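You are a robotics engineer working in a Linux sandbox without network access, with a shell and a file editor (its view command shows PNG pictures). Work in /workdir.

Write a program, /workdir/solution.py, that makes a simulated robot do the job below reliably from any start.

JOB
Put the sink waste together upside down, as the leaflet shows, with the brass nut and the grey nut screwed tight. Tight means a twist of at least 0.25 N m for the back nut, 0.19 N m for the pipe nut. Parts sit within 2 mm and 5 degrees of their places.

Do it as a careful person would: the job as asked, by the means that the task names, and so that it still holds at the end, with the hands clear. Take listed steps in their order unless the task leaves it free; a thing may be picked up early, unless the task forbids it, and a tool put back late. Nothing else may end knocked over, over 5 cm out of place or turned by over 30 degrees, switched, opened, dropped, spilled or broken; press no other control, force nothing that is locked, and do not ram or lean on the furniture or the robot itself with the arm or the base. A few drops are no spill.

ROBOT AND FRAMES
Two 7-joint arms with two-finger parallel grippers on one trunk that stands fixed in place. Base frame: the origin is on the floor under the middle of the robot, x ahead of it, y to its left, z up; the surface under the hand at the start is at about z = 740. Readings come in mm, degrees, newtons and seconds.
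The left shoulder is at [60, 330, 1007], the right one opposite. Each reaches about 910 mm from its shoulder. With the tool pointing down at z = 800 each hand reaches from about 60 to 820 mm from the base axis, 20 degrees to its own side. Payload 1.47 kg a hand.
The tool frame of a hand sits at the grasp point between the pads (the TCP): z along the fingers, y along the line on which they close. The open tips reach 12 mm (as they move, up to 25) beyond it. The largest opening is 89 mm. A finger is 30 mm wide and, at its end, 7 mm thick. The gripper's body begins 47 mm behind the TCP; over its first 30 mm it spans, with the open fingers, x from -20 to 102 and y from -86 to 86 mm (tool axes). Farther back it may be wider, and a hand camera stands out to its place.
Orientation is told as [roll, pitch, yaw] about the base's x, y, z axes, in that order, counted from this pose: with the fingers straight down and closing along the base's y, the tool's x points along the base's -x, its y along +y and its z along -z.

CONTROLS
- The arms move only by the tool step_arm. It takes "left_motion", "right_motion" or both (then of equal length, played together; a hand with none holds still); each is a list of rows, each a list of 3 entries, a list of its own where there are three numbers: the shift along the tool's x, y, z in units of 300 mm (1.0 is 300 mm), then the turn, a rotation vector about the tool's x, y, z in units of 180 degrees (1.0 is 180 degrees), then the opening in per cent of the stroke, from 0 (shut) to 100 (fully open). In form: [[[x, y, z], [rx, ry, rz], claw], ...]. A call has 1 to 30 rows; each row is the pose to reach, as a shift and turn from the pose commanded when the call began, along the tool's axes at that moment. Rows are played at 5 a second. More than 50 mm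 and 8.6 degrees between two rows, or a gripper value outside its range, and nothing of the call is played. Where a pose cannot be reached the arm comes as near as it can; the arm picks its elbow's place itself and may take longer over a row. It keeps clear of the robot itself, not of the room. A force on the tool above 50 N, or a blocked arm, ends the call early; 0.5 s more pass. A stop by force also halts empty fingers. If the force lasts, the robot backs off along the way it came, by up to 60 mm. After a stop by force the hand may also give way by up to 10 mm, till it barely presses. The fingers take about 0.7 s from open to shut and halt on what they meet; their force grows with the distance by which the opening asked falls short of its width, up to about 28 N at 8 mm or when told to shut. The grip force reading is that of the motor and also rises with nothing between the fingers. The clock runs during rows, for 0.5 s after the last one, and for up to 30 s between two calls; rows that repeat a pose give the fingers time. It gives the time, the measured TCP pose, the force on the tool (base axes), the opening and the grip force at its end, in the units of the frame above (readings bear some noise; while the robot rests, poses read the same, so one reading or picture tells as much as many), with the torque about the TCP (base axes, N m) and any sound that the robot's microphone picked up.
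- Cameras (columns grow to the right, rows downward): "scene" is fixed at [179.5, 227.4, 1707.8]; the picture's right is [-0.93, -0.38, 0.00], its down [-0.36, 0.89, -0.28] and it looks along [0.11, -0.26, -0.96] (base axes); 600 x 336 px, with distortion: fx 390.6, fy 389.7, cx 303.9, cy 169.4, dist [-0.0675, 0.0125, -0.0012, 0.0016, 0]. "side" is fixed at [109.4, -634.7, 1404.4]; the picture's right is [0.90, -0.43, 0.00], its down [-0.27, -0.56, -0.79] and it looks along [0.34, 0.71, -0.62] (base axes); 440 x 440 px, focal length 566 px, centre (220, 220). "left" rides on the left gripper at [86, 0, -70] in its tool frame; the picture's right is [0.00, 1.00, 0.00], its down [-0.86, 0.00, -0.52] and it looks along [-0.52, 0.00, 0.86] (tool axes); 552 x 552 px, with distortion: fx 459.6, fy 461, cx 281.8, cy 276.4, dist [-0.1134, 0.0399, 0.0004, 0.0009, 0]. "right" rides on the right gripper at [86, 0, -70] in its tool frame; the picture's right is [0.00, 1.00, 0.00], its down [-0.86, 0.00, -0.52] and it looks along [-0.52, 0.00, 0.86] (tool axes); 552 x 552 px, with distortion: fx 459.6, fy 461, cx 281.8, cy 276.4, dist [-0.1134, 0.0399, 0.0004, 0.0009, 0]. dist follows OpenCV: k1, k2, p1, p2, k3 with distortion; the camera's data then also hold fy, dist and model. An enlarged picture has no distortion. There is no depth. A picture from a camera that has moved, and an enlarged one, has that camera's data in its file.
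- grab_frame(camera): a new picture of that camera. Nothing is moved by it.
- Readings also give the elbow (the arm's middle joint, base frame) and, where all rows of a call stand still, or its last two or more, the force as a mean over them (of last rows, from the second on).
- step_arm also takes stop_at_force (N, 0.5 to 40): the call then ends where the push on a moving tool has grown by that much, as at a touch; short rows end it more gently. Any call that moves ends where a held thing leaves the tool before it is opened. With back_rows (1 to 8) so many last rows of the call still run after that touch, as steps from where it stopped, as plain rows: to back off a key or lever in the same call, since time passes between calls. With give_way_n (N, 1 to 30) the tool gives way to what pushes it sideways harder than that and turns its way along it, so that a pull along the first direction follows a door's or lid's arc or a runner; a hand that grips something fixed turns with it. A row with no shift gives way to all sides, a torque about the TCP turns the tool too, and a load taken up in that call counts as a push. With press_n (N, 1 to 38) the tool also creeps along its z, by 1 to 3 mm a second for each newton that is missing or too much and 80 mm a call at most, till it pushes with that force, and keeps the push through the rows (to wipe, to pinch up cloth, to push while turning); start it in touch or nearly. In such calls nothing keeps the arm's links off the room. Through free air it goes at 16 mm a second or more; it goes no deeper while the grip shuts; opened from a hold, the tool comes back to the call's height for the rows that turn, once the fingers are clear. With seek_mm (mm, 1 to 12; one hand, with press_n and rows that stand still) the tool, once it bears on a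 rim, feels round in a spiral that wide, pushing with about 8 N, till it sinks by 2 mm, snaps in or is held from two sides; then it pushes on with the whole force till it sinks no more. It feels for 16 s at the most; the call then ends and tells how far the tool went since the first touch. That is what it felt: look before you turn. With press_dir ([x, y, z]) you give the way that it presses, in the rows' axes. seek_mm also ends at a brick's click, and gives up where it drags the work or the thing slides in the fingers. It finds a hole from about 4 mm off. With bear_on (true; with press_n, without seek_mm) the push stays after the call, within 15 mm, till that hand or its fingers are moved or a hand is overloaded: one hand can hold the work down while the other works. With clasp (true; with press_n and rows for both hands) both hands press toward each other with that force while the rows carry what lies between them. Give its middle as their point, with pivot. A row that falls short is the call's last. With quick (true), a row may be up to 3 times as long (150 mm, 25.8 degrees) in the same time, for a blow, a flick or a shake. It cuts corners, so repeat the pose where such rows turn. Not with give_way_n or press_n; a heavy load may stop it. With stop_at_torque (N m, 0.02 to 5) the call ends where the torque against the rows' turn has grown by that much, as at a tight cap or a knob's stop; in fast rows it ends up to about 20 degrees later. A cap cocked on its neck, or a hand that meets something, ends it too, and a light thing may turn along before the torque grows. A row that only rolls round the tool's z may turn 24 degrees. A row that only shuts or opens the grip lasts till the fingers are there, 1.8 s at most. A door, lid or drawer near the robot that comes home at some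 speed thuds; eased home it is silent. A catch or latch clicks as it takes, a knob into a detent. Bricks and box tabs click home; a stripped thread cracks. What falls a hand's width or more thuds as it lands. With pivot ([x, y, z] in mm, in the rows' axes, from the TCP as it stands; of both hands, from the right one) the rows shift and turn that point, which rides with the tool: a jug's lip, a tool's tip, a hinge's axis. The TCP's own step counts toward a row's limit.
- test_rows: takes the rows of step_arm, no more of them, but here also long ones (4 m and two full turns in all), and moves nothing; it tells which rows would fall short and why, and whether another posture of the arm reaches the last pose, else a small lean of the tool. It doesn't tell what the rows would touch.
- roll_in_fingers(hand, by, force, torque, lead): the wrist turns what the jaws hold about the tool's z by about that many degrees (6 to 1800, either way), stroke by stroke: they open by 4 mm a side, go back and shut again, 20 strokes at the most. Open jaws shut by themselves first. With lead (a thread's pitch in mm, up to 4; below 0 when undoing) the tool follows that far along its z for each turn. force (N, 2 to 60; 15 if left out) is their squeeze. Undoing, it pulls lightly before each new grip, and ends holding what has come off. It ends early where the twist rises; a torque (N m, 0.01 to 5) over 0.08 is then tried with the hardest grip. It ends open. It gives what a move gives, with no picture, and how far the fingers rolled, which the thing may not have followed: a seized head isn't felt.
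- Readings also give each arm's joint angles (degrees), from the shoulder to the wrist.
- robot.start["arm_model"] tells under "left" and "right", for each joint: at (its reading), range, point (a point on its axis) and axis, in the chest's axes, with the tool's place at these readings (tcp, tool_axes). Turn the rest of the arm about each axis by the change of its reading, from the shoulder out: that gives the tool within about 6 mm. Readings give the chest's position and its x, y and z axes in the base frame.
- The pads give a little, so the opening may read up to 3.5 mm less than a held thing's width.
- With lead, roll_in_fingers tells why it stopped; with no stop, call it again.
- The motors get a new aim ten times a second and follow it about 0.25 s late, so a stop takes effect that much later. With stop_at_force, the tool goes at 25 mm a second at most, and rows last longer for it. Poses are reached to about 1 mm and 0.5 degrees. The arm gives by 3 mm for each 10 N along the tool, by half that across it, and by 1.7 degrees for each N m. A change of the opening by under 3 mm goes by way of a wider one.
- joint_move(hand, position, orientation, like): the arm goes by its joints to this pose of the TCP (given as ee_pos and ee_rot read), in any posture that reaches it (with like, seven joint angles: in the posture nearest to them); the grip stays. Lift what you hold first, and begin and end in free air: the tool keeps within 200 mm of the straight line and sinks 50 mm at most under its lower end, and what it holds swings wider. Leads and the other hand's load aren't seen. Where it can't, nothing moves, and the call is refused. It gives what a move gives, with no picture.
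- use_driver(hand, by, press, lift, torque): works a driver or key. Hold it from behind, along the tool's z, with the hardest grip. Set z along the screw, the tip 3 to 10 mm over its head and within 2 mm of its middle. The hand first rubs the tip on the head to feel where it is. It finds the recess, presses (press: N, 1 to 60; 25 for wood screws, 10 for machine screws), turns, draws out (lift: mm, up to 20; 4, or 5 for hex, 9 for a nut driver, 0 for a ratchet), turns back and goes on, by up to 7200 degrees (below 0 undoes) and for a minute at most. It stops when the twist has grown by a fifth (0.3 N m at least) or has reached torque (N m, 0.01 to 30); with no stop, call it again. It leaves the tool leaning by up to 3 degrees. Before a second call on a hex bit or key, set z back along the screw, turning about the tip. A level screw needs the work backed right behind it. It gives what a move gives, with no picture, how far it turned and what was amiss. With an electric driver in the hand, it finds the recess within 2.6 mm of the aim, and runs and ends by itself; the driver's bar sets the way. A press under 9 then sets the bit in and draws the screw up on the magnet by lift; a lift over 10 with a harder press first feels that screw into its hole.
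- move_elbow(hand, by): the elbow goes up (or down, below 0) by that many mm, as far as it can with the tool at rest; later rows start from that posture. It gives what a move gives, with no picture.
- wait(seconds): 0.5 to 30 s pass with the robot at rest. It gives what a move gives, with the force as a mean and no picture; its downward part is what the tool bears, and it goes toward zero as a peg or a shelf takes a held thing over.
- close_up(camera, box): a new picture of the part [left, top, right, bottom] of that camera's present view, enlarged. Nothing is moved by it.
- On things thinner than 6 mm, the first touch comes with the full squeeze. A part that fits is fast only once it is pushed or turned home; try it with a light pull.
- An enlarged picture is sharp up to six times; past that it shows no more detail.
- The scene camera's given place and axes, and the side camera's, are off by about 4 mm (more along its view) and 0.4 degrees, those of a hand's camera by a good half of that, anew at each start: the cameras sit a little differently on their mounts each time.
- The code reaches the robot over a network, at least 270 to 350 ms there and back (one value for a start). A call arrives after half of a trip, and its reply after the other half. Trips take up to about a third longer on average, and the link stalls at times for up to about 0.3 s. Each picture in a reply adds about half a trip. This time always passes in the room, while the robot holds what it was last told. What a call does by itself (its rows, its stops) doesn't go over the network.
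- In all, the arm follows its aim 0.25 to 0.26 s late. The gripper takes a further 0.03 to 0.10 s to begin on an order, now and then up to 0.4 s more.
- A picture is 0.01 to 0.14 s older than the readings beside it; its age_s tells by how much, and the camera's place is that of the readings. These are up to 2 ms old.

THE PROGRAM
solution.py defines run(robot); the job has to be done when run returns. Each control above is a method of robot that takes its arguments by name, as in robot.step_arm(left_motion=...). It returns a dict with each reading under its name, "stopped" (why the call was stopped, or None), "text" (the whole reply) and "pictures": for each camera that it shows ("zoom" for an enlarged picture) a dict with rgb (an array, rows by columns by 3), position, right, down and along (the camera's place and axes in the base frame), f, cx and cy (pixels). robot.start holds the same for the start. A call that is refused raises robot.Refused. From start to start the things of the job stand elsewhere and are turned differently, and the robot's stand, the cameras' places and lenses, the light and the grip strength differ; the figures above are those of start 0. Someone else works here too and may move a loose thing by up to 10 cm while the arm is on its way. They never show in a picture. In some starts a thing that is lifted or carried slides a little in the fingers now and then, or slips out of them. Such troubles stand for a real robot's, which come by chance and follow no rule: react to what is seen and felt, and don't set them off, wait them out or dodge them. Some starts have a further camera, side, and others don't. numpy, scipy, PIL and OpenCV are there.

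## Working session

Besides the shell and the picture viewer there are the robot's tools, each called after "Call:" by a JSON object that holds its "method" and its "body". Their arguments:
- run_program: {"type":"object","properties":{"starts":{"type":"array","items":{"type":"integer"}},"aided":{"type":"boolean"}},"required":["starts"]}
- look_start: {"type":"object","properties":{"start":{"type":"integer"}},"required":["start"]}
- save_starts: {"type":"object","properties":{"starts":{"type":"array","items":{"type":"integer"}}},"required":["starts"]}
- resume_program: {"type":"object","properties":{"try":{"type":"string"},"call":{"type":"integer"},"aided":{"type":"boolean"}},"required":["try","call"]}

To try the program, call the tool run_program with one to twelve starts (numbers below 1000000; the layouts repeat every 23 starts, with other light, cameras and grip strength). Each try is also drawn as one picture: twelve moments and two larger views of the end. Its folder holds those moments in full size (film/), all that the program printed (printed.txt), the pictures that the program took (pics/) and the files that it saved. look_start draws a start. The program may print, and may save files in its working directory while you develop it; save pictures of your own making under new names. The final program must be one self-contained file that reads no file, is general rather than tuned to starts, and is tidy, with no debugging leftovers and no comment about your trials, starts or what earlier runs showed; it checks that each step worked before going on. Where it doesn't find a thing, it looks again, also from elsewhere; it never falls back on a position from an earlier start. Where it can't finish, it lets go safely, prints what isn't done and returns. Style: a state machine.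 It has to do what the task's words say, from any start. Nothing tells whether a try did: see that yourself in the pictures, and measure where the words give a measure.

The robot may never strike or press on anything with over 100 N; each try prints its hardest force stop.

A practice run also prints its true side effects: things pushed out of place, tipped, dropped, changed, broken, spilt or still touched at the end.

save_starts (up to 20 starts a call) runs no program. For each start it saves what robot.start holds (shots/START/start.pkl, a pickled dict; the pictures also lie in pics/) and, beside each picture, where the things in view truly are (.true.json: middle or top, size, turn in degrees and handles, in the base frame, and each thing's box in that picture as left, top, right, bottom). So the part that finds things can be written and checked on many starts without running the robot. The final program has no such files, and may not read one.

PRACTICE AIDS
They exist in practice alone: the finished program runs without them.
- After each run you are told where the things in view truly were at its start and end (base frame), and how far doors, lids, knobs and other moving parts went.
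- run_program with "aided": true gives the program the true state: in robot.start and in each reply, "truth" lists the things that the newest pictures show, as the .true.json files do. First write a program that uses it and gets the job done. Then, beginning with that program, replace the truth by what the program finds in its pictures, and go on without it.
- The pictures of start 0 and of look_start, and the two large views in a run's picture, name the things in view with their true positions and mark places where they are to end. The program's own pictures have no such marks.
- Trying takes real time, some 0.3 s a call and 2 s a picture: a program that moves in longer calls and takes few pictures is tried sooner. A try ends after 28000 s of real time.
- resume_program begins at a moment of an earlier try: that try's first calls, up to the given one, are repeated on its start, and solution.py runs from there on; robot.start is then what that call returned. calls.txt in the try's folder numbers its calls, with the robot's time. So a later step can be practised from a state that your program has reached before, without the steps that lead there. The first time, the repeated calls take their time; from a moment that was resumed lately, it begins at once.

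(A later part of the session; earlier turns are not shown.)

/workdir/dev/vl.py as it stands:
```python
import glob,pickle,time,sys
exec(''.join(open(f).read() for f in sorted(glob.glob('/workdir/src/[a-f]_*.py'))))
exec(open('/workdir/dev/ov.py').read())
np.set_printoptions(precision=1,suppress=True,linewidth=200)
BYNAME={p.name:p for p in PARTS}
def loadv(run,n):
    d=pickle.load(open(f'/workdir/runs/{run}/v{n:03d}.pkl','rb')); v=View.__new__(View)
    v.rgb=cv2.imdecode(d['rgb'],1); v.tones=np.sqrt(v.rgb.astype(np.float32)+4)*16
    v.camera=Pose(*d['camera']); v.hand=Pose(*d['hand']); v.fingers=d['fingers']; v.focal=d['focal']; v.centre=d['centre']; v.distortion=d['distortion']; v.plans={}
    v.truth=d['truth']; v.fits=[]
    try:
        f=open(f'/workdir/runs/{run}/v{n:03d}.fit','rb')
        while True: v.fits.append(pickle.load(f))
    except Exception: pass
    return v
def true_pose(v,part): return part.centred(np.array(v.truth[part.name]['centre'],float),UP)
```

```bash
cd /workdir; for s in 97 107; do echo "== $s"; grep -A17 "joint_move was refused" runs/033_start$s/printed.txt | awk '/refused/{n=0} {n++} n>8' | cut -c1-190; done; echo == 99;  awk '/STATE approach tail pipe/{f=1} /STATE approach pipe nut/{f=0} f' runs/033_start99/printed.txt | grep -v " 0.00 None" | cut -c1-200
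```

```text
== 97
STATE approach cone seal t790.5 cpu116
      l step_11 t794.3 [272.3, -184.2, 934.3] [-6.9, -12.6, 28.6] F [-1.2, -0.2, 0.0] T [-0.01, -0.03, 0.01] g 88.8 0.1 q [54, 15, 20, 105, -22, 57, -66]  ['left hand out of reach, approache
      l step_5 t799.7 [266.5, -183.0, 829.5] [-6.9, -12.6, 28.5] F [0.7, -0.1, 0.1] T [0.0, -0.03, -0.01] g 57.9 0.1 q [55, 24, 18, 111, -30, 44, -58]   _force=10.00
      l step_3 t801.1 [265.2, -196.1, 814.1] [-8.0, -13.2, 31.0] F [-0.12, -0.24, -0.4] T [0.03, 0.01, 0.01] g 57.9 0.0 q [57, 27, 16, 109, -32, 44, -53]   
    SEE v64 cone seal 0.89 [ 267.5 -197.4  752. ] tilt 15.3 err [-0.5  0.6  0. ] tilt 15
STATE grasp cone seal t801.1 cpu117
      l step_4 t804.4 [264.4, -197.6, 800.9] [-8.0, -13.2, 31.0] F [-0.5, 0.8, -0.1] T [0.0, -0.02, -0.01] g 57.9 0.0 q [60, 29, 14, 108, -32, 42, -53]   
      l step_8 t806.8 [261.7, -198.1, 771.1] [-7.4, -13.7, 30.8] F [0.3, -0.4, -0.6] T [-0.03, 0.0, -0.02] g 57.9 0.0 q [61, 32, 12, 108, -34, 40, -51]   _force=6.00
      l step_3 t809.0 [261.8, -198.1, 771.4] [-7.4, -13.6, 30.8] F [0.21, -0.12, 0.09] T [-0.01, 0.02, 0.02] g 41.0 28.0 q [61, 32, 12, 108, -34, 40, -51]   
STATE align cone seal t809.0 cpu117
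== 107
STATE approach collar seal t395.6 cpu79
      r step_13 t401.5 [231.4, 216.6, 869.6] [-0.3, 0.1, -89.6] F [-0.5, -1.1, 0.6] T [-0.01, 0.02, 0.03] g 56.8 0.1 q [61, 25, 13, 99, -6, 55, -13]   
      r step_4 t405.5 [230.4, 217.9, 797.3] [-0.3, 0.1, -89.6] F [-0.5, 0.1, -0.5] T [0.0, -0.01, -0.01] g 56.8 0.0 q [63, 32, 10, 102, -7, 45, -13]   _force=10.00
    SEE v49 collar seal 0.81 [229.8 217.1 748.1] tilt 0.2 err [-0.2  0.1  1.1] tilt 0
STATE grasp collar seal t405.5 cpu80
      r step_4 t407.9 [229.6, 217.0, 783.6] [0.2, 0.0, -90.2] F [-0.1, -0.2, -0.6] T [-0.01, -0.02, 0.02] g 56.8 0.1 q [64, 33, 9, 103, -8, 44, -11]   
      r step_5 t409.9 [230.2, 216.3, 772.6] [0.2, 0.0, -90.2] F [0.0, 0.1, 0.2] T [0.03, 0.0, -0.01] g 56.8 0.1 q [64, 34, 9, 103, -8, 42, -11]   _force=6.00
      r step_3 t412.1 [230.1, 216.4, 772.8] [0.2, 0.0, -90.2] F [-0.07, 0.04, 0.05] T [-0.01, -0.01, -0.04] g 39.8 28.1 q [64, 34, 9, 103, -8, 42, -11]   
STATE align collar seal t412.1 cpu80
      r step_14 t416.1 [382.5, -8.0, 846.5] [-0.1, -0.1, -90.1] F [-0.3, -0.7, 0.1] T [0.0, 0.0, -0.02] g 39.8 28.2 q [39, 7, 5, 129, -1, 43, -44]   
--
STATE approach pipe nut t474.2 cpu91
      l step_12 t479.6 [240.4, -225.2, 923.7] [-0.1, 0.0, 89.3] F [0.1, -0.3, -0.6] T [0.01, 0.01, 0.0] g 88.9 0.1 q [56, 24, 18, 92, -8, 64, -13]  ['left hand out of reach, approached as fa
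      l step_5 t484.9 [240.6, -226.1, 819.1] [0.0, 0.0, 89.2] F [-0.4, -0.2, 0.9] T [-0.03, 0.02, -0.03] g 68.8 0.1 q [57, 32, 17, 98, -12, 50, -11]   _force=10.00
      l step_3 t486.4 [238.4, -231.3, 806.6] [0.0, 0.0, 90.1] F [0.19, -0.13, 0.19] T [0.02, 0.0, 0.01] g 68.8 0.0 q [58, 34, 16, 97, -12, 49, -9]   
    SEE v58 pipe nut 0.81 [ 237.9 -232.1  753.2] tilt 0.4 err [ 0.9 -0.1  0.2] tilt 0
STATE grasp pipe nut t486.4 cpu93
      l step_4 t488.8 [238.1, -233.0, 792.1] [0.0, 0.0, 90.1] F [-0.1, 0.0, 0.2] T [-0.01, -0.01, 0.0] g 68.8 0.1 q [58, 36, 16, 97, -13, 47, -9]   
      l step_6 t490.9 [238.5, -231.5, 773.5] [0.0, 0.0, 90.1] F [-1.0, 0.1, -0.3] T [0.02, -0.01, -0.03] g 68.8 0.0 q [58, 38, 15, 98, -13, 45, -8]   _force=6.00
      l step_3 t492.7 [238.5, -231.4, 773.7] [0.0, 0.0, 90.1] F [-0.07, -0.06, 0.09] T [-0.03, -0.04, -0.03] g 53.1 27.8 q [58, 38, 15, 98, -13, 45, -8]   
STATE align pipe nut t492.7 cpu93
== 99
STATE approach tail pipe t433.7 cpu96
      r step_3 t441.1 [421.1, 46.8, 911.3] [0.1, 0.1, -30.1] F [-0.46, -0.38, 0.25] T [0.01, 0.0, 0.0] g 89.0 0.0 q [47, 12, -1, 110, 0, 56, -104]   
      r joint0 t444.0 [299.3, -520.1, 1080.0] [-0.1, -0.1, -180.0] F [1.2, 0.2, 0.6] T [-0.03, 0.05, 0.0] g 89.0 0.1 q [-37, -33, 0, 128, 0, 85, -38]   
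      l joint0 t447.4 [253.1, -51.6, 921.1] [-0.3, 1.8, -176.9] F [0.2, -0.3, 0.5] T [0.0, 0.0, -0.03] g 88.9 0.0 q [59, -5, 4, 130, -1, 54, 68]   
      l step_5 t449.6 [251.8, -51.8, 870.6] [-0.3, 1.8, -176.8] F [0.2, 0.7, 0.3] T [-0.02, 0.0, 0.02] g 47.5 0.0 q [59, 0, 5, 134, -2, 45, 68]   
      l step_3 t452.6 [253.4, -50.6, 824.5] [-0.3, 1.8, -176.8] F [-0.8, 0.6, 0.9] T [-0.01, -0.02, 0.03] g 47.5 0.1 q [58, 5, 5, 137, -3, 37, 69]   _force=10.00
    SEE v54 tail pipe 0.70 [268.9 -50.3 757.8] tilt 92.9 err [ 0.9 -0.3 -0.2] tilt 94
STATE grasp tail pipe t452.6 cpu102
      l step_4 t455.5 [254.2, -51.6, 811.6] [0.2, 3.1, -176.2] F [-0.1, -0.2, 1.3] T [-0.02, 0.0, 0.01] g 47.5 0.1 q [58, 6, 5, 138, -6, 33, 72]   
      l step_11 t458.6 [252.8, -51.8, 772.1] [0.0, 2.7, -176.2] F [-0.5, 0.4, -0.2] T [0.01, 0.0, -0.01] g 47.5 0.1 q [59, 12, 4, 138, -7, 27, 74]   _force=6.00
      l step_3 t460.2 [252.9, -51.9, 772.4] [0.0, 2.7, -176.2] F [0.1, -0.15, 0.27] T [0.04, 0.02, 0.02] g 31.2 26.8 q [59, 12, 4, 138, -7, 27, 74]   
STATE align tail pipe t460.2 cpu102
      l step_24 t466.3 [417.0, 31.7, 896.2] [111.4, -89.8, -77.5] F [-0.5, -0.5, -0.3] T [0.02, -0.02, 0.03] g 31.2 26.9 q [68, 31, 4, 120, -77, 99, -27]   
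      l step_2 t467.8 [418.7, 32.5, 884.3] [116.0, -89.9, -82.0] F [-0.1, -0.7, -0.6] T [-0.01, 0.01, 0.01] g 31.2 27.0 q [68, 33, 3, 119, -77, 98, -25]   _force=10.00
    SEE v55 tail pipe 0.62 [432.7  40.7 869.1] tilt 0.5 err [ 0.7 -0.3  0.1] tilt 1
    SEE v55 tail pipe 0.62 [432.1  40.3 868.3] tilt 0.2 err [ 0.1 -0.7 -0.7] tilt 1
Setback: the stack is not where it was
STATE recover tail pipe t467.8 cpu103
STATE find_stack tail pipe t467.8 cpu103
      l step_7 t471.5 [417.3, 30.5, 1005.3] [120.2, -89.9, -86.2] F [0.05, 0.08, -0.16] T [-0.02, 0.04, 0.0] g 31.2 27.4 q [68, 16, 4, 122, -78, 101, -39]   
      l joint0 t475.4 [465.1, 63.6, 973.9] [0.0, 31.1, 30.2] F [-0.2, 0.5, 0.0] T [0.02, 0.01, -0.01] g 31.2 27.3 q [20, 17, 1, 95, 23, 88, -133]   
      l step_8 t480.2 [381.9, 242.3, 972.3] [0.0, 31.1, 59.7] F [0.1, -0.2, -1.4] T [0.0, -0.04, -0.01] g 31.2 27.3 q [7, -14, -9, 133, 24, 79, -129]   
    SEE v59 back nut 0.78 [430.1  41.  770.3] tilt 0.0 err [-0.9  1.   3.3] tilt 0
STATE align tail pipe t480.2 cpu105
      l joint0 t485.9 [419.3, 29.7, 1005.6] [160.9, -89.7, -112.3] F [-0.3, -0.6, -0.3] T [-0.02, 0.03, 0.01] g 31.2 27.1 q [69, 26, 1, 107, -69, 111, -41]   
      l step_4 t487.5 [418.8, 30.0, 957.3] [145.6, -89.7, -96.9] F [-0.6, -0.8, -0.4] T [-0.01, 0.0, 0.0] g 31.2 27.2 q [69, 32, 1, 106, -67, 109, -36]   
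      l step_4 t491.3 [420.7, 29.1, 886.0] [145.5, -89.7, -96.8] F [-0.4, 0.0, -0.5] T [0.02, 0.01, -0.01] g 31.2 26.7 q [68, 41, 1, 104, -66, 106, -30]   _force=10.00
    SEE v60 tail pipe 0.67 [432.2  40.8 870.9] tilt 0.7 err [ 1.2 -0.2 -0.1] tilt 1
    SEE v60 tail pipe 0.60 [431.9  40.5 870.3] tilt 0.2 err [ 0.9 -0.5 -0.7] tilt 1
Setback: the stack is not where it was
STATE recover tail pipe t491.3 cpu106
STATE find_stack tail pipe t491.3 cpu106
      l step_23 t498.1 [407.9, 44.6, 973.2] [-0.1, 31.0, 179.7] F [-0.1, 0.6, -0.2] T [0.0, 0.02, 0.03] g 31.2 26.7 q [50, -16, -3, 141, -37, 39, 72]   
    SEE v63 back nut 0.26 [ 625.6 -111.1  768.7] tilt 0.0 err [ 194.6 -151.1    1.7] tilt 0
    SEE v63 back nut 0.26 [ 626.1 -111.6  767.5] tilt 0.0 err [ 195.1 -151.6    0.5] tilt 0
    SEE v63 back nut 0.30 [ 632.7 -109.7  766.5] tilt 0.0 err [ 201.7 -149.7   -0.5] tilt 0
    SEE v63 back nut 0.29 [ 632.3 -109.   767.5] tilt 0.0 err [ 201.3 -149.     0.5] tilt 0
    SEE v63 back nut 0.24 [ 630.9 -106.9  765.7] tilt 0.0 err [ 199.9 -146.9   -1.3] tilt 0
    SEE v63 back nut 0.23 [ 629.9 -105.8  767.5] tilt 0.0 err [ 198.9 -145.8    0.5] tilt 0
    SEE v63 back nut 0.11 [ 617.  -111.2  766.2] tilt 0.0 err [ 186.  -151.2   -0.8] tilt 0
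    SEE v63 back nut 0.11 [ 616.4 -110.4  767.5] tilt 0.0 err [ 185.4 -150.4    0.5] tilt 0
    SEE v63 back nut 0.17 [ 620.9 -116.6  765.1] tilt 0.0 err [ 189.9 -156.6   -1.9] tilt 0
    SEE v63 back nut 0.17 [ 619.5 -115.9  767.5] tilt 0.0 err [ 188.5 -155.9    0.5] tilt 0
    SEE v63 back nut 0.33 [ 628.2 -116.2  764.2] tilt 0.0 err [ 197.2 -156.2   -2.8] tilt 0
    SEE v63 back nut 0.27 [ 626.5 -114.8  767.5] tilt 0.0 err [ 195.5 -154.8    0.5] tilt 0
      l step_9 t504.8 [349.3, 174.8, 973.0] [0.3, 31.1, -119.9] F [0.9, 0.4, -0.2] T [-0.02, -0.01, 0.03] g 31.2 26.7 q [43, -22, 4, 141, -29, 73, 118]   
    SEE v65 back nut 0.75 [431.5  39.1 766.4] tilt 0.0 err [ 0.5 -0.9 -0.6] tilt 0
STATE align tail pipe t504.8 cpu110
      l step_23 t510.1 [389.6, 93.5, 931.2] [62.2, -22.9, -57.3] F [0.0, 0.4, -1.0] T [0.0, 0.0, 0.01] g 31.2 27.5 q [-21, -81, 91, 153, 35, 29, 175]  ["left hand out of reach, approached as far as th
      l step_2 t511.7 [382.6, 103.7, 928.1] [62.2, -22.8, -57.4] F [0.5, 1.2, -0.7] T [-0.01, -0.01, 0.04] g 31.2 27.0 q [-19, -82, 92, 156, 37, 30, 174]   _force=10.00
      l step_12 t513.1 [391.2, 88.9, 919.5] [67.0, -34.9, -52.5] F [0.2, 0.5, -0.6] T [-0.03, 0.03, 0.0] g 31.2 27.0 q [-20, -115, 97, 147, 62, 52, 175]  ['left hand out of reach, approached as far as
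      l step_11 t514.1 [392.1, 88.4, 919.6] [66.4, -34.9, -52.1] F [1.7, 0.1, -0.8] T [0.03, 0.0, -0.02] g 31.2 27.2 q [-20, -115, 97, 147, 62, 52, 175]  ['left hand out of reach, approached as far as
      l step_11 t515.1 [393.0, 88.1, 920.3] [66.6, -35.4, -52.2] F [1.0, 0.1, 0.4] T [0.01, -0.01, 0.03] g 31.2 27.2 q [-20, -115, 97, 147, 63, 51, 175]  ['left hand out of reach, approached as far as
Setback: the left arm does not get to its place
STATE recover tail pipe t515.1 cpu110
STATE set_down tail pipe t515.1 cpu110
      l step_4 t516.6 [393.2, 89.1, 929.2] [66.5, -35.4, -52.1] F [-0.3, 0.2, 0.1] T [-0.01, -0.04, -0.02] g 31.2 27.2 q [-21, -115, 95, 147, 62, 51, 174]  ["left hand out of reach, approached as far 
Setback: joint_move was refused: it found no way there; nothing moved
STATE recover tail pipe t516.6 cpu111
STATE find_stack tail pipe t516.6 cpu111
      l joint0 t520.7 [404.5, -2.2, 973.3] [-0.1, 30.8, -179.9] F [-0.3, 0.4, -0.7] T [-0.02, 0.05, -0.01] g 31.2 27.0 q [49, -9, 2, 133, -36, 41, 76]   
    SEE v69 back nut 0.23 [ 625.5 -114.2  766.4] tilt 0.0 err [ 194.5 -154.2   -0.6] tilt 0
    SEE v69 back nut 0.24 [ 624.8 -113.9  767.5] tilt 0.0 err [ 193.8 -153.9    0.5] tilt 0
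    SEE v69 back nut 0.47 [ 631.9 -110.9  767.1] tilt 0.0 err [ 200.9 -150.9    0.1] tilt 0
    SEE v69 back nut 0.46 [ 631.7 -110.7  767.5] tilt 0.0 err [ 200.7 -150.7    0.5] tilt 0
    SEE v69 back nut 0.37 [ 630.6 -106.6  767.2] tilt 0.0 err [ 199.6 -146.6    0.2] tilt 0
    SEE v69 back nut 0.38 [ 630.5 -106.5  767.5] tilt 0.0 err [ 199.5 -146.5    0.5] tilt 0
    SEE v69 back nut 0.12 [ 616.9 -114.6  766.8] tilt 0.0 err [ 185.9 -154.6   -0.2] tilt 0
    SEE v69 back nut 0.12 [ 616.5 -114.4  767.5] tilt 0.0 err [ 185.5 -154.4    0.5] tilt 0
    SEE v69 back nut 0.18 [ 626.5 -117.8  766.2] tilt 0.0 err [ 195.5 -157.8   -0.8] tilt 0
    SEE v69 back nut 0.19 [ 626.2 -117.2  767.5] tilt 0.0 err [ 195.2 -157.2    0.5] tilt 0
STATE align tail pipe t520.7 cpu114
STATE set_down tail pipe t520.7 cpu114
      l joint0 t529.4 [408.7, 23.8, 1005.0] [-0.5, -89.4, -115.5] F [0.9, 0.1, -0.2] T [-0.03, 0.0, -0.04] g 31.2 26.8 q [8, 16, 0, 122, 76, 100, 39]   
      l step_4 t531.1 [408.9, 24.5, 955.1] [18.2, -89.6, -134.4] F [-0.1, 0.1, 0.0] T [0.0, 0.0, -0.02] g 31.2 26.6 q [8, 23, 0, 121, 75, 99, 33]   
      l step_4 t535.3 [406.4, 23.8, 873.8] [16.5, -89.6, -132.7] F [0.6, 1.3, -0.3] T [-0.04, -0.03, 0.01] g 31.2 26.9 q [8, 35, 1, 118, 74, 96, 25]   _force=10.00
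      l step_3 t536.7 [408.7, 23.6, 874.8] [14.9, -89.7, -131.0] F [0.03, -0.24, -0.51] T [0.02, 0.0, 0.02] g 31.2 27.3 q [8, 35, 1, 118, 74, 96, 25]   
      l step_3 t538.1 [409.3, 23.0, 864.7] [19.8, -89.6, -135.9] F [0.7, 0.2, -0.2] T [0.0, -0.01, -0.04] g 31.2 26.9 q [8, 36, 1, 117, 74, 96, 24]   
      l step_7 t540.3 [408.4, 23.0, 855.5] [7.7, -89.6, -123.9] F [-0.2, -0.9, 0.1] T [0.07, -0.01, 0.03] g 31.2 26.7 q [8, 38, 1, 117, 74, 95, 23] STOP7 TOUCH  _force=5.00
      l step_3 t542.0 [408.4, 23.0, 855.5] [9.2, -89.6, -125.4] F [-0.13, 0.14, 0.12] T [-0.01, 0.0, -0.01] g 48.6 0.0 q [8, 38, 1, 117, 74, 95, 23]   
STATE approach tail pipe t542.0 cpu114
      l step_10 t552.9 [408.8, 23.2, 1079.8] [11.3, -89.6, -127.5] F [-0.18, 0.02, 0.39] T [0.01, 0.0, 0.01] g 48.6 0.1 q [5, 8, 2, 120, 78, 103, 49]   
      l joint0 t556.2 [390.9, 6.2, 1000.2] [-0.1, 30.0, -165.0] F [0.0, -0.6, -0.2] T [0.01, 0.01, -0.02] g 48.6 0.0 q [50, -9, 5, 127, -33, 56, 88]   
      l step_5 t558.0 [388.4, 5.1, 936.4] [-0.2, 30.0, -165.0] F [-0.4, 0.1, -0.2] T [-0.01, -0.01, 0.01] g 48.6 0.1 q [48, -5, 6, 133, -38, 48, 95]   
      l step_3 t559.5 [392.2, 6.2, 936.7] [-0.1, 30.0, -165.0] F [0.46, -0.35, 0.12] T [-0.01, -0.03, -0.02] g 48.6 0.1 q [48, -5, 5, 132, -38, 47, 95]   
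    SEE v70 tail pipe 0.14 [399.2   7.1 839.5] tilt 6.9 err [51.2 45.1 74.5] tilt 94
    SEE v72 tail pipe 0.39 [360.5 -31.6 794.3] tilt 28.0 err [12.5  6.4 29.3] tilt 94
    SEE v73 tail pipe 0.31 [366.  -22.  785.5] tilt 2.6 err [18.  16.  20.5] tilt 94
    SEE v74 tail pipe 0.28 [364.3  -2.5 796.7] tilt 24.9 err [16.3 35.5 31.7] tilt 94
    SEE v75 tail pipe 0.73 [348.3 -38.4 766.1] tilt 92.8 err [ 0.3 -0.4  1.1] tilt 94
STATE approach tail pipe t559.5 cpu133
      l step_7 t576.2 [331.8, -56.4, 876.7] [0.1, 32.7, -137.4] F [0.3, -0.1, 0.5] T [0.0, 0.0, -0.02] g 48.6 0.1 q [60, 15, 8, 115, -35, 67, 130]   
      l step_3 t578.7 [331.8, -57.1, 840.1] [0.1, 32.7, -137.4] F [-0.8, -0.4, -0.6] T [-0.03, 0.01, 0.03] g 48.6 0.1 q [60, 19, 8, 116, -37, 63, 133]   _force=10.00
      l step_3 t580.1 [328.3, -57.3, 838.0] [0.1, 32.7, -137.4] F [0.25, -0.18, 0.24] T [0.0, 0.01, -0.03] g 48.6 0.1 q [60, 19, 8, 116, -37, 62, 134]   
    SEE v76 tail pipe 0.76 [348.  -38.5 766.8] tilt 92.9 err [ 0.  -0.5  1.8] tilt 94
STATE grasp tail pipe t580.1 cpu134
      l step_4 t582.6 [326.6, -55.6, 822.1] [0.0, 33.1, -137.4] F [0.1, 0.5, -0.1] T [0.03, -0.05, -0.02] g 48.6 0.0 q [60, 21, 7, 117, -38, 61, 136]   
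      l step_11 t585.7 [327.9, -56.7, 778.6] [0.1, 32.7, -137.4] F [-0.2, -1.2, 0.6] T [-0.02, -0.01, -0.02] g 48.6 0.0 q [61, 26, 6, 117, -41, 56, 139]   _force=6.00
      l step_3 t587.3 [327.8, -56.7, 778.7] [0.1, 32.6, -137.4] F [-0.23, 0.29, 0.0] T [-0.05, 0.0, 0.01] g 31.5 27.2 q [60, 26, 7, 117, -41, 56, 139]   
STATE align tail pipe t587.3 cpu134
      l step_7 t589.7 [329.4, -55.3, 926.9] [-0.2, 32.8, -137.7] F [0.08, -0.15, -0.27] T [-0.02, -0.02, -0.02] g 31.5 27.0 q [60, 11, 9, 112, -33, 73, 126]   
      l joint0 t596.2 [603.9, -109.9, 969.8] [-0.7, -60.3, -2.0] F [0.3, 0.3, 0.3] T [-0.02, -0.04, 0.01] g 31.5 26.7 q [46, 25, 0, 99, -85, 36, -69]   
      l step_4 t597.9 [605.1, -110.5, 920.4] [-0.7, -60.3, -2.0] F [0.3, 0.0, 0.1] T [0.02, 0.01, -0.01] g 31.5 27.3 q [47, 30, -1, 99, -91, 36, -61]   
      l step_2 t599.8 [604.1, -109.2, 895.9] [-0.7, -60.3, -2.0] F [-0.5, 0.0, -0.3] T [0.01, -0.02, -0.01] g 31.5 27.4 q [47, 32, -1, 99, -94, 35, -57]   _force=10.00
    SEE v77 tail pipe 0.78 [ 618.  -110.7  868.6] tilt 0.3 err [-1.  -0.7 -0.4] tilt 1
    SEE v77 tail pipe 0.78 [ 618.1 -110.7  868.6] tilt 0.2 err [-0.9 -0.7 -0.4] tilt 1
Setback: the stack is not where it was
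STATE recover tail pipe t599.8 cpu135
STATE find_stack tail pipe t599.8 cpu135
      l step_6 t603.3 [604.2, -112.2, 1017.2] [-0.7, -60.3, -2.0] F [-0.16, -0.3, -0.02] T [0.04, 0.0, 0.01] g 31.5 27.3 q [45, 22, 1, 97, -79, 37, -77]   
      l joint0 t606.5 [627.2, -21.5, 975.3] [-0.1, 31.2, 90.0] F [0.4, -0.4, -0.7] T [-0.02, 0.05, 0.0] g 31.5 26.9 q [22, 29, 1, 82, 32, 59, -81]   
      l step_3 t607.9 [627.2, -21.5, 974.5] [-0.1, 31.1, 89.9] F [0.2, 0.0, -0.2] T [0.0, -0.01, 0.05] g 31.5 27.1 q [22, 29, 1, 82, 32, 58, -81]   
    SEE v80 back nut 0.75 [429.7  40.2 765.8] tilt 0.0 err [-1.3  0.2 -1.2] tilt 0
STATE align tail pipe t607.9 cpu136
      l step_22 t616.2 [439.6, 66.3, 897.6] [0.1, -60.2, -107.5] F [-0.4, 0.6, -0.8] T [0.01, 0.01, 0.0] g 31.5 27.2 q [19, 12, -9, 127, 66, 73, 41]   
    SEE v81 tail pipe 0.71 [435.7  52.4 870.2] tilt 0.2 err [-0.3  0.4 -0.8] tilt 1
    SEE v81 tail pipe 0.70 [435.6  52.4 870.2] tilt 0.2 err [-0.4  0.4 -0.8] tilt 1
    SEE v81 collar seal 0.79 [431.3  39.6 794.6] tilt 0.0 err [ 0.3 -0.4  0.6] tilt 0
STATE insert tail pipe t616.2 cpu137
      l step_5 t619.1 [434.4, 54.6, 880.0] [-0.9, -60.4, -106.8] F [-0.4, 0.7, 0.3] T [0.0, 0.01, 0.02] g 31.5 27.1 q [20, 14, -8, 128, 68, 71, 39]   
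      l step_7 t621.4 [435.6, 52.9, 870.6] [0.3, -60.4, -107.8] F [-0.2, 0.4, 4.9] T [-0.07, 0.16, -0.06] g 31.5 27.3 q [20, 16, -8, 127, 69, 71, 38]   _force=12.00
      l step_3 t623.5 [435.6, 52.9, 870.6] [0.2, -60.5, -107.7] F [-0.28, -0.04, 0.15] T [-0.02, -0.01, 0.0] g 47.8 0.0 q [20, 16, -8, 127, 69, 71, 38]   
STATE check tail pipe t623.5 cpu137
      l step_7 t625.9 [436.5, 54.2, 1007.8] [0.1, -60.2, -107.5] F [-0.29, -0.09, 0.25] T [-0.01, 0.0, 0.0] g 47.8 0.1 q [19, 0, -8, 124, 61, 78, 56]   
      l joint0 t628.9 [465.4, 39.9, 970.1] [-0.1, -0.2, -179.8] F [-0.3, -0.1, -0.3] T [-0.01, 0.0, -0.03] g 47.8 0.0 q [32, 5, 3, 109, 0, 64, 36]   
      l step_4 t631.7 [464.5, 38.9, 970.0] [-0.1, -0.2, -179.9] F [-0.09, 0.02, 0.07] T [0.0, -0.02, -0.01] g 88.7 0.0 q [32, 5, 3, 109, 0, 64, 36]   
    SEE v82 tail pipe 0.87 [432.2  38.8 843.7] tilt 0.3 err [ 0.2 -1.2  0.7] tilt 0
```

```bash
cd /workdir; export OMP_NUM_THREADS=1; cat dev/slide.py; python dev/slide.py 033 2>&1 | tail -30; grep -l "left the tool" runs/0[12]*/printed.txt runs/03*/printed.txt; grep -h "left the tool" runs/*/printed.txt | cut -c1-200; for s in $(seq 97 107); do echo $s $(grep -c "STATE approach" runs/033_start$s/printed.txt) $(grep -c "STATE align" runs/033_start$s/printed.txt) $(grep -c "STATE insert" runs/033_start$s/printed.txt) $(grep -c "seek" runs/033_start$s/printed.txt) $(grep -c "STATE find_part" runs/033_start$s/printed.txt) $(grep -c "STATE shake" runs/033_start$s/printed.txt); done
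```

```text
exec(open('/workdir/dev/vl.py').read())
import os,re
for d in sorted(sum((glob.glob(f'/workdir/runs/{a}_*') for a in sys.argv[1:]),[])):
    run=os.path.basename(d); L=open(d+'/printed.txt').read().split('\n'); out=[]
    for i,l in enumerate(L):
        if l.startswith('STATE align'):
            for m in L[i+1:]:
                if m.startswith('STATE'): break
                g=re.match(r'    SEE v(\d+) ',m)
                if g:
                    v=loadv(run,int(g[1])); name,pose,_,starts=v.fits[0]
                    if pose is None: out.append(f'{name[:4]} none'); break
                    pose,exp=Pose(*pose),Pose(*starts[0]); part=BYNAME[name]
                    dd=v.hand.R.T@(part.middle(pose)-part.middle(exp))
                    out.append(f'{name[:4]} {dd[0]:.1f},{dd[1]:.1f},{dd[2]:.1f} a{angle_between(pose.z,exp.z):.0f}'); break
    print(run,' | '.join(out))
033_start100 rubb -0.6,-0.1,-0.1 a0 | fibr -0.3,-1.1,-0.2 a2 | back -0.3,-0.8,0.5 a0 | coll -0.2,-0.5,-0.3 a0 | tail 0.6,-0.7,-0.3 a0 | pipe 0.1,-0.8,0.8 a0 | trap -0.1,-0.0,0.5 a0 | cone 0.3,1.1,-0.1 a0
033_start101 rubb 0.0,-0.4,-0.3 a0 | fibr 0.2,0.8,-0.0 a0 | back -0.5,-0.1,0.4 a2 | coll 0.5,-0.0,-0.6 a1 | tail 0.0,0.2,-0.2 a0 | pipe 0.9,0.3,0.2 a0 | trap 0.2,-1.3,-0.2 a0 | cone 0.5,0.4,-0.5 a1
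033_start102 rubb -0.5,-1.3,-0.0 a0 | fibr -0.1,0.4,-0.1 a1 | back -0.5,0.3,0.4 a0 | coll -0.6,-0.1,0.2 a0 | tail -1.5,0.2,0.6 a1 | pipe -0.0,-1.7,0.4 a0 | trap 1.1,-0.4,0.2 a0 | cone 0.6,-1.3,-0.7 a2
033_start103 rubb 0.3,-0.4,-0.5 a0 | fibr -0.5,0.3,-0.2 a0 | back -1.0,-1.3,0.8 a0 | coll 0.6,-0.9,-0.3 a1 | tail -0.2,-1.5,0.2 a1 | pipe -0.1,-0.2,0.2 a0 | trap -0.1,-0.7,0.3 a0 | cone 0.0,0.0,0.1 a1
033_start104 rubb 0.1,-0.8,-0.9 a4 | fibr 0.0,-2.1,-0.9 a2 | back -1.4,-0.5,0.7 a0 | coll -0.2,-1.1,-0.3 a0 | tail 0.2,-0.4,0.2 a0 | pipe 0.4,-0.4,0.6 a0 | trap -0.3,-1.5,-0.0 a1 | cone 1.1,0.2,-0.1 a1
033_start105 rubb -0.1,-0.6,-0.0 a0 | fibr -0.1,-0.1,-0.3 a1 | back 0.1,0.2,-0.0 a0 | coll -0.1,-0.2,0.1 a0 | tail -0.3,0.3,-0.5 a0 | pipe 0.3,-0.3,-0.0 a0 | trap 0.4,-0.1,0.1 a0 | cone 0.9,-0.1,-0.0 a1
033_start106 rubb -0.1,0.1,-0.5 a1 | fibr 0.6,0.3,-0.5 a2 | back 1.6,1.6,-0.7 a0 | coll 0.5,-0.3,-0.7 a0 | tail -0.2,1.1,-0.3 a0 | pipe -0.1,1.1,0.2 a0 | trap -0.4,0.2,0.6 a0 | cone 0.1,0.4,-1.2 a1
033_start107 rubb 0.1,-0.8,-0.3 a1 | fibr 0.3,-0.1,-0.3 a0 | back 0.7,0.1,0.1 a1 | coll 0.5,0.2,-0.3 a0 | tail 0.4,-0.6,-0.2 a0 | pipe 1.1,-0.9,0.3 a0 | trap -0.7,0.9,0.6 a0 | cone 0.4,0.7,-1.2 a3 | cone 0.2,-0.1,0.8 a7 | cone -0.3,-0.1,0.3 a0
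033_start96 
033_start97 rubb 0.1,0.5,-0.2 a0 | fibr -0.3,-0.1,0.2 a0 | back 0.1,0.6,-0.2 a0 | coll 0.7,0.4,-0.6 a0 | tail -0.3,-0.1,1.2 a2 | pipe -0.3,-0.1,0.4 a0 | trap -0.0,-1.0,0.2 a0 | cone -1.0,0.8,-0.6 a3 | cone 0.8,0.3,-0.2 a0
033_start98 rubb 0.2,0.2,-0.1 a0 | fibr 0.7,0.1,0.1 a0 | back -0.7,0.2,0.2 a0 | coll 0.5,-0.1,-1.0 a0 | tail -2.1,-0.5,2.2 a1 | pipe 0.6,0.6,0.0 a0 | trap 0.3,0.3,-0.1 a0 | cone -0.3,-0.5,-0.5 a0
033_start99 rubb -0.2,1.8,-0.2 a0 | fibr -0.2,0.8,-0.3 a3 | back 0.6,-1.0,-0.6 a1 | coll 0.2,1.2,-0.7 a1 | tail -0.1,-0.5,0.9 a1 | tail -0.8,0.1,0.8 a1 | tail 0.3,-1.0,1.0 a0 | tail -0.1,1.1,0.4 a0 | pipe -1.4,-0.4,0.7 a1 | trap -0.6,-1.3,0.0 a1 | cone 0.5,2.0,-0.6 a1
runs/025_start0/printed.txt
runs/026_start69/printed.txt
runs/026_start70/printed.txt
runs/026_start76/printed.txt
runs/026_start79/printed.txt
runs/026_start84/printed.txt
runs/026_start88/printed.txt
runs/026_start90/printed.txt
runs/032_start83/printed.txt
runs/032_start89/printed.txt
runs/033_start100/printed.txt
      r step_16 t286.7 [381.3, -8.9, 783.0] [-0.3, 0.0, -90.1] F [-0.8, -0.8, 5.5] T [0.01, -0.2, 0.0] g 49.5 28.7 q [45, 15, 0, 131, 0, 33, -45] stopped in row 13 (right hand): the held thing left th
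      r step_16 t289.6 [379.0, -8.3, 798.8] [0.7, -0.2, -30.0] F [-0.4, 1.6, 2.0] T [-0.06, 0.08, 0.03] g 77.1 0.0 q [47, 12, -2, 132, 0, 34, -105] stopped in row 3 (right hand): the held thing left t
      l step_14 t309.3 [529.5, -60.8, 806.9] [0.1, -0.5, -110.4] F [0.4, -0.1, 3.5] T [0.03, 0.05, 0.01] g 77.9 0.0 q [41, 37, -2, 91, 2, 50, 107] stopped in row 3 (left hand): the held thing left the
      r step_7 t298.6 [429.9, 40.3, 801.6] [1.0, -0.3, -10.4] F [0.1, 1.0, 2.2] T [-0.06, 0.02, -0.03] g 80.8 0.3 q [39, 22, 5, 116, -2, 39, -122] stopped in row 3 (right hand): the held thing left th
      r step_7 t490.3 [410.3, 25.6, 798.6] [-0.5, -0.6, -81.0] F [0.6, -0.3, 1.2] T [-0.01, -0.02, -0.03] g 77.2 0.1 q [46, 20, -1, 120, 0, 39, -53] stopped in row 3 (right hand): the held thing left 
      r step_7 t294.3 [428.6, -10.8, 801.0] [0.2, -0.5, -30.2] F [0.7, 0.6, 3.6] T [-0.05, 0.09, 0.0] g 78.0 0.0 q [39, 17, 1, 124, -1, 37, -107] stopped in row 3 (right hand): the held thing left the
      r step_22 t972.4 [275.7, -28.9, 776.4] [0.2, 0.7, -54.4] F [-2.0, -1.8, 2.1] T [-0.1, -0.01, 0.0] g 65.6 27.7 q [40, 4, 13, 150, 0, 25, -70] stopped in row 22 (right hand): the held thing left t
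      l step_7 t299.8 [427.8, 92.0, 795.4] [0.5, -0.5, -109.7] F [1.7, -0.8, 1.1] T [0.03, 0.04, 0.02] g 80.4 3.3 q [21, 11, 10, 135, -3, 32, 105] stopped in row 3 (left hand): the held thing left the
      l step_7 t354.7 [425.0, 101.8, 790.0] [0.3, -0.5, -100.2] F [1.0, -0.1, 2.3] T [0.09, 0.07, 0.0] g 77.6 0.1 q [22, 10, 9, 137, -2, 31, 113] stopped in row 2 (left hand): the held thing left the 
      l step_7 t415.3 [421.2, 111.9, 801.3] [0.8, -0.6, -70.3] F [1.7, -0.4, 2.8] T [0.04, 0.11, -0.05] g 80.4 0.6 q [23, 7, 7, 139, -2, 32, 142] stopped in row 3 (left hand): the held thing left the 
      l step_14 t312.7 [475.7, -7.2, 803.2] [0.0, -0.4, -110.3] F [0.6, -0.7, 1.5] T [0.03, 0.02, 0.03] g 78.0 0.2 q [40, 24, -1, 112, 1, 42, 107] stopped in row 3 (left hand): the held thing left the
      r step_6 t753.0 [428.9, 42.8, 838.5] [0.2, 43.1, 160.7] F [-1.4, -0.5, 2.2] T [-0.05, -0.02, 0.01] g 35.8 0.1 q [65, 19, -6, 121, -60, 47, 124] STOP3 the held thing left the tool  
      r step_4 t976.1 [527.6, -60.8, 838.1] [0.2, 42.7, 150.3] F [0.8, -0.8, 0.6] T [0.02, 0.02, 0.0] g 36.6 0.1 q [49, 20, -8, 121, -62, 43, 121] STOP4 the held thing left the tool  
      r step_4 t686.7 [527.8, -56.9, 837.3] [0.4, 43.1, 140.7] F [-0.9, -1.0, -0.3] T [0.02, -0.01, -0.03] g 36.1 0.1 q [53, 23, -10, 115, -54, 50, 122] STOP4 the held thing left the tool  
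97 10 9 9 0 0 0
98 9 8 8 0 0 0
99 11 13 8 0 0 0
100 9 8 8 0 0 0
101 9 8 8 0 0 1
102 9 8 8 0 0 0
103 9 8 8 0 0 0
104 8 8 8 0 0 1
105 9 8 8 0 0 0
106 8 8 8 0 0 0
107 12 10 9 0 0 0
```

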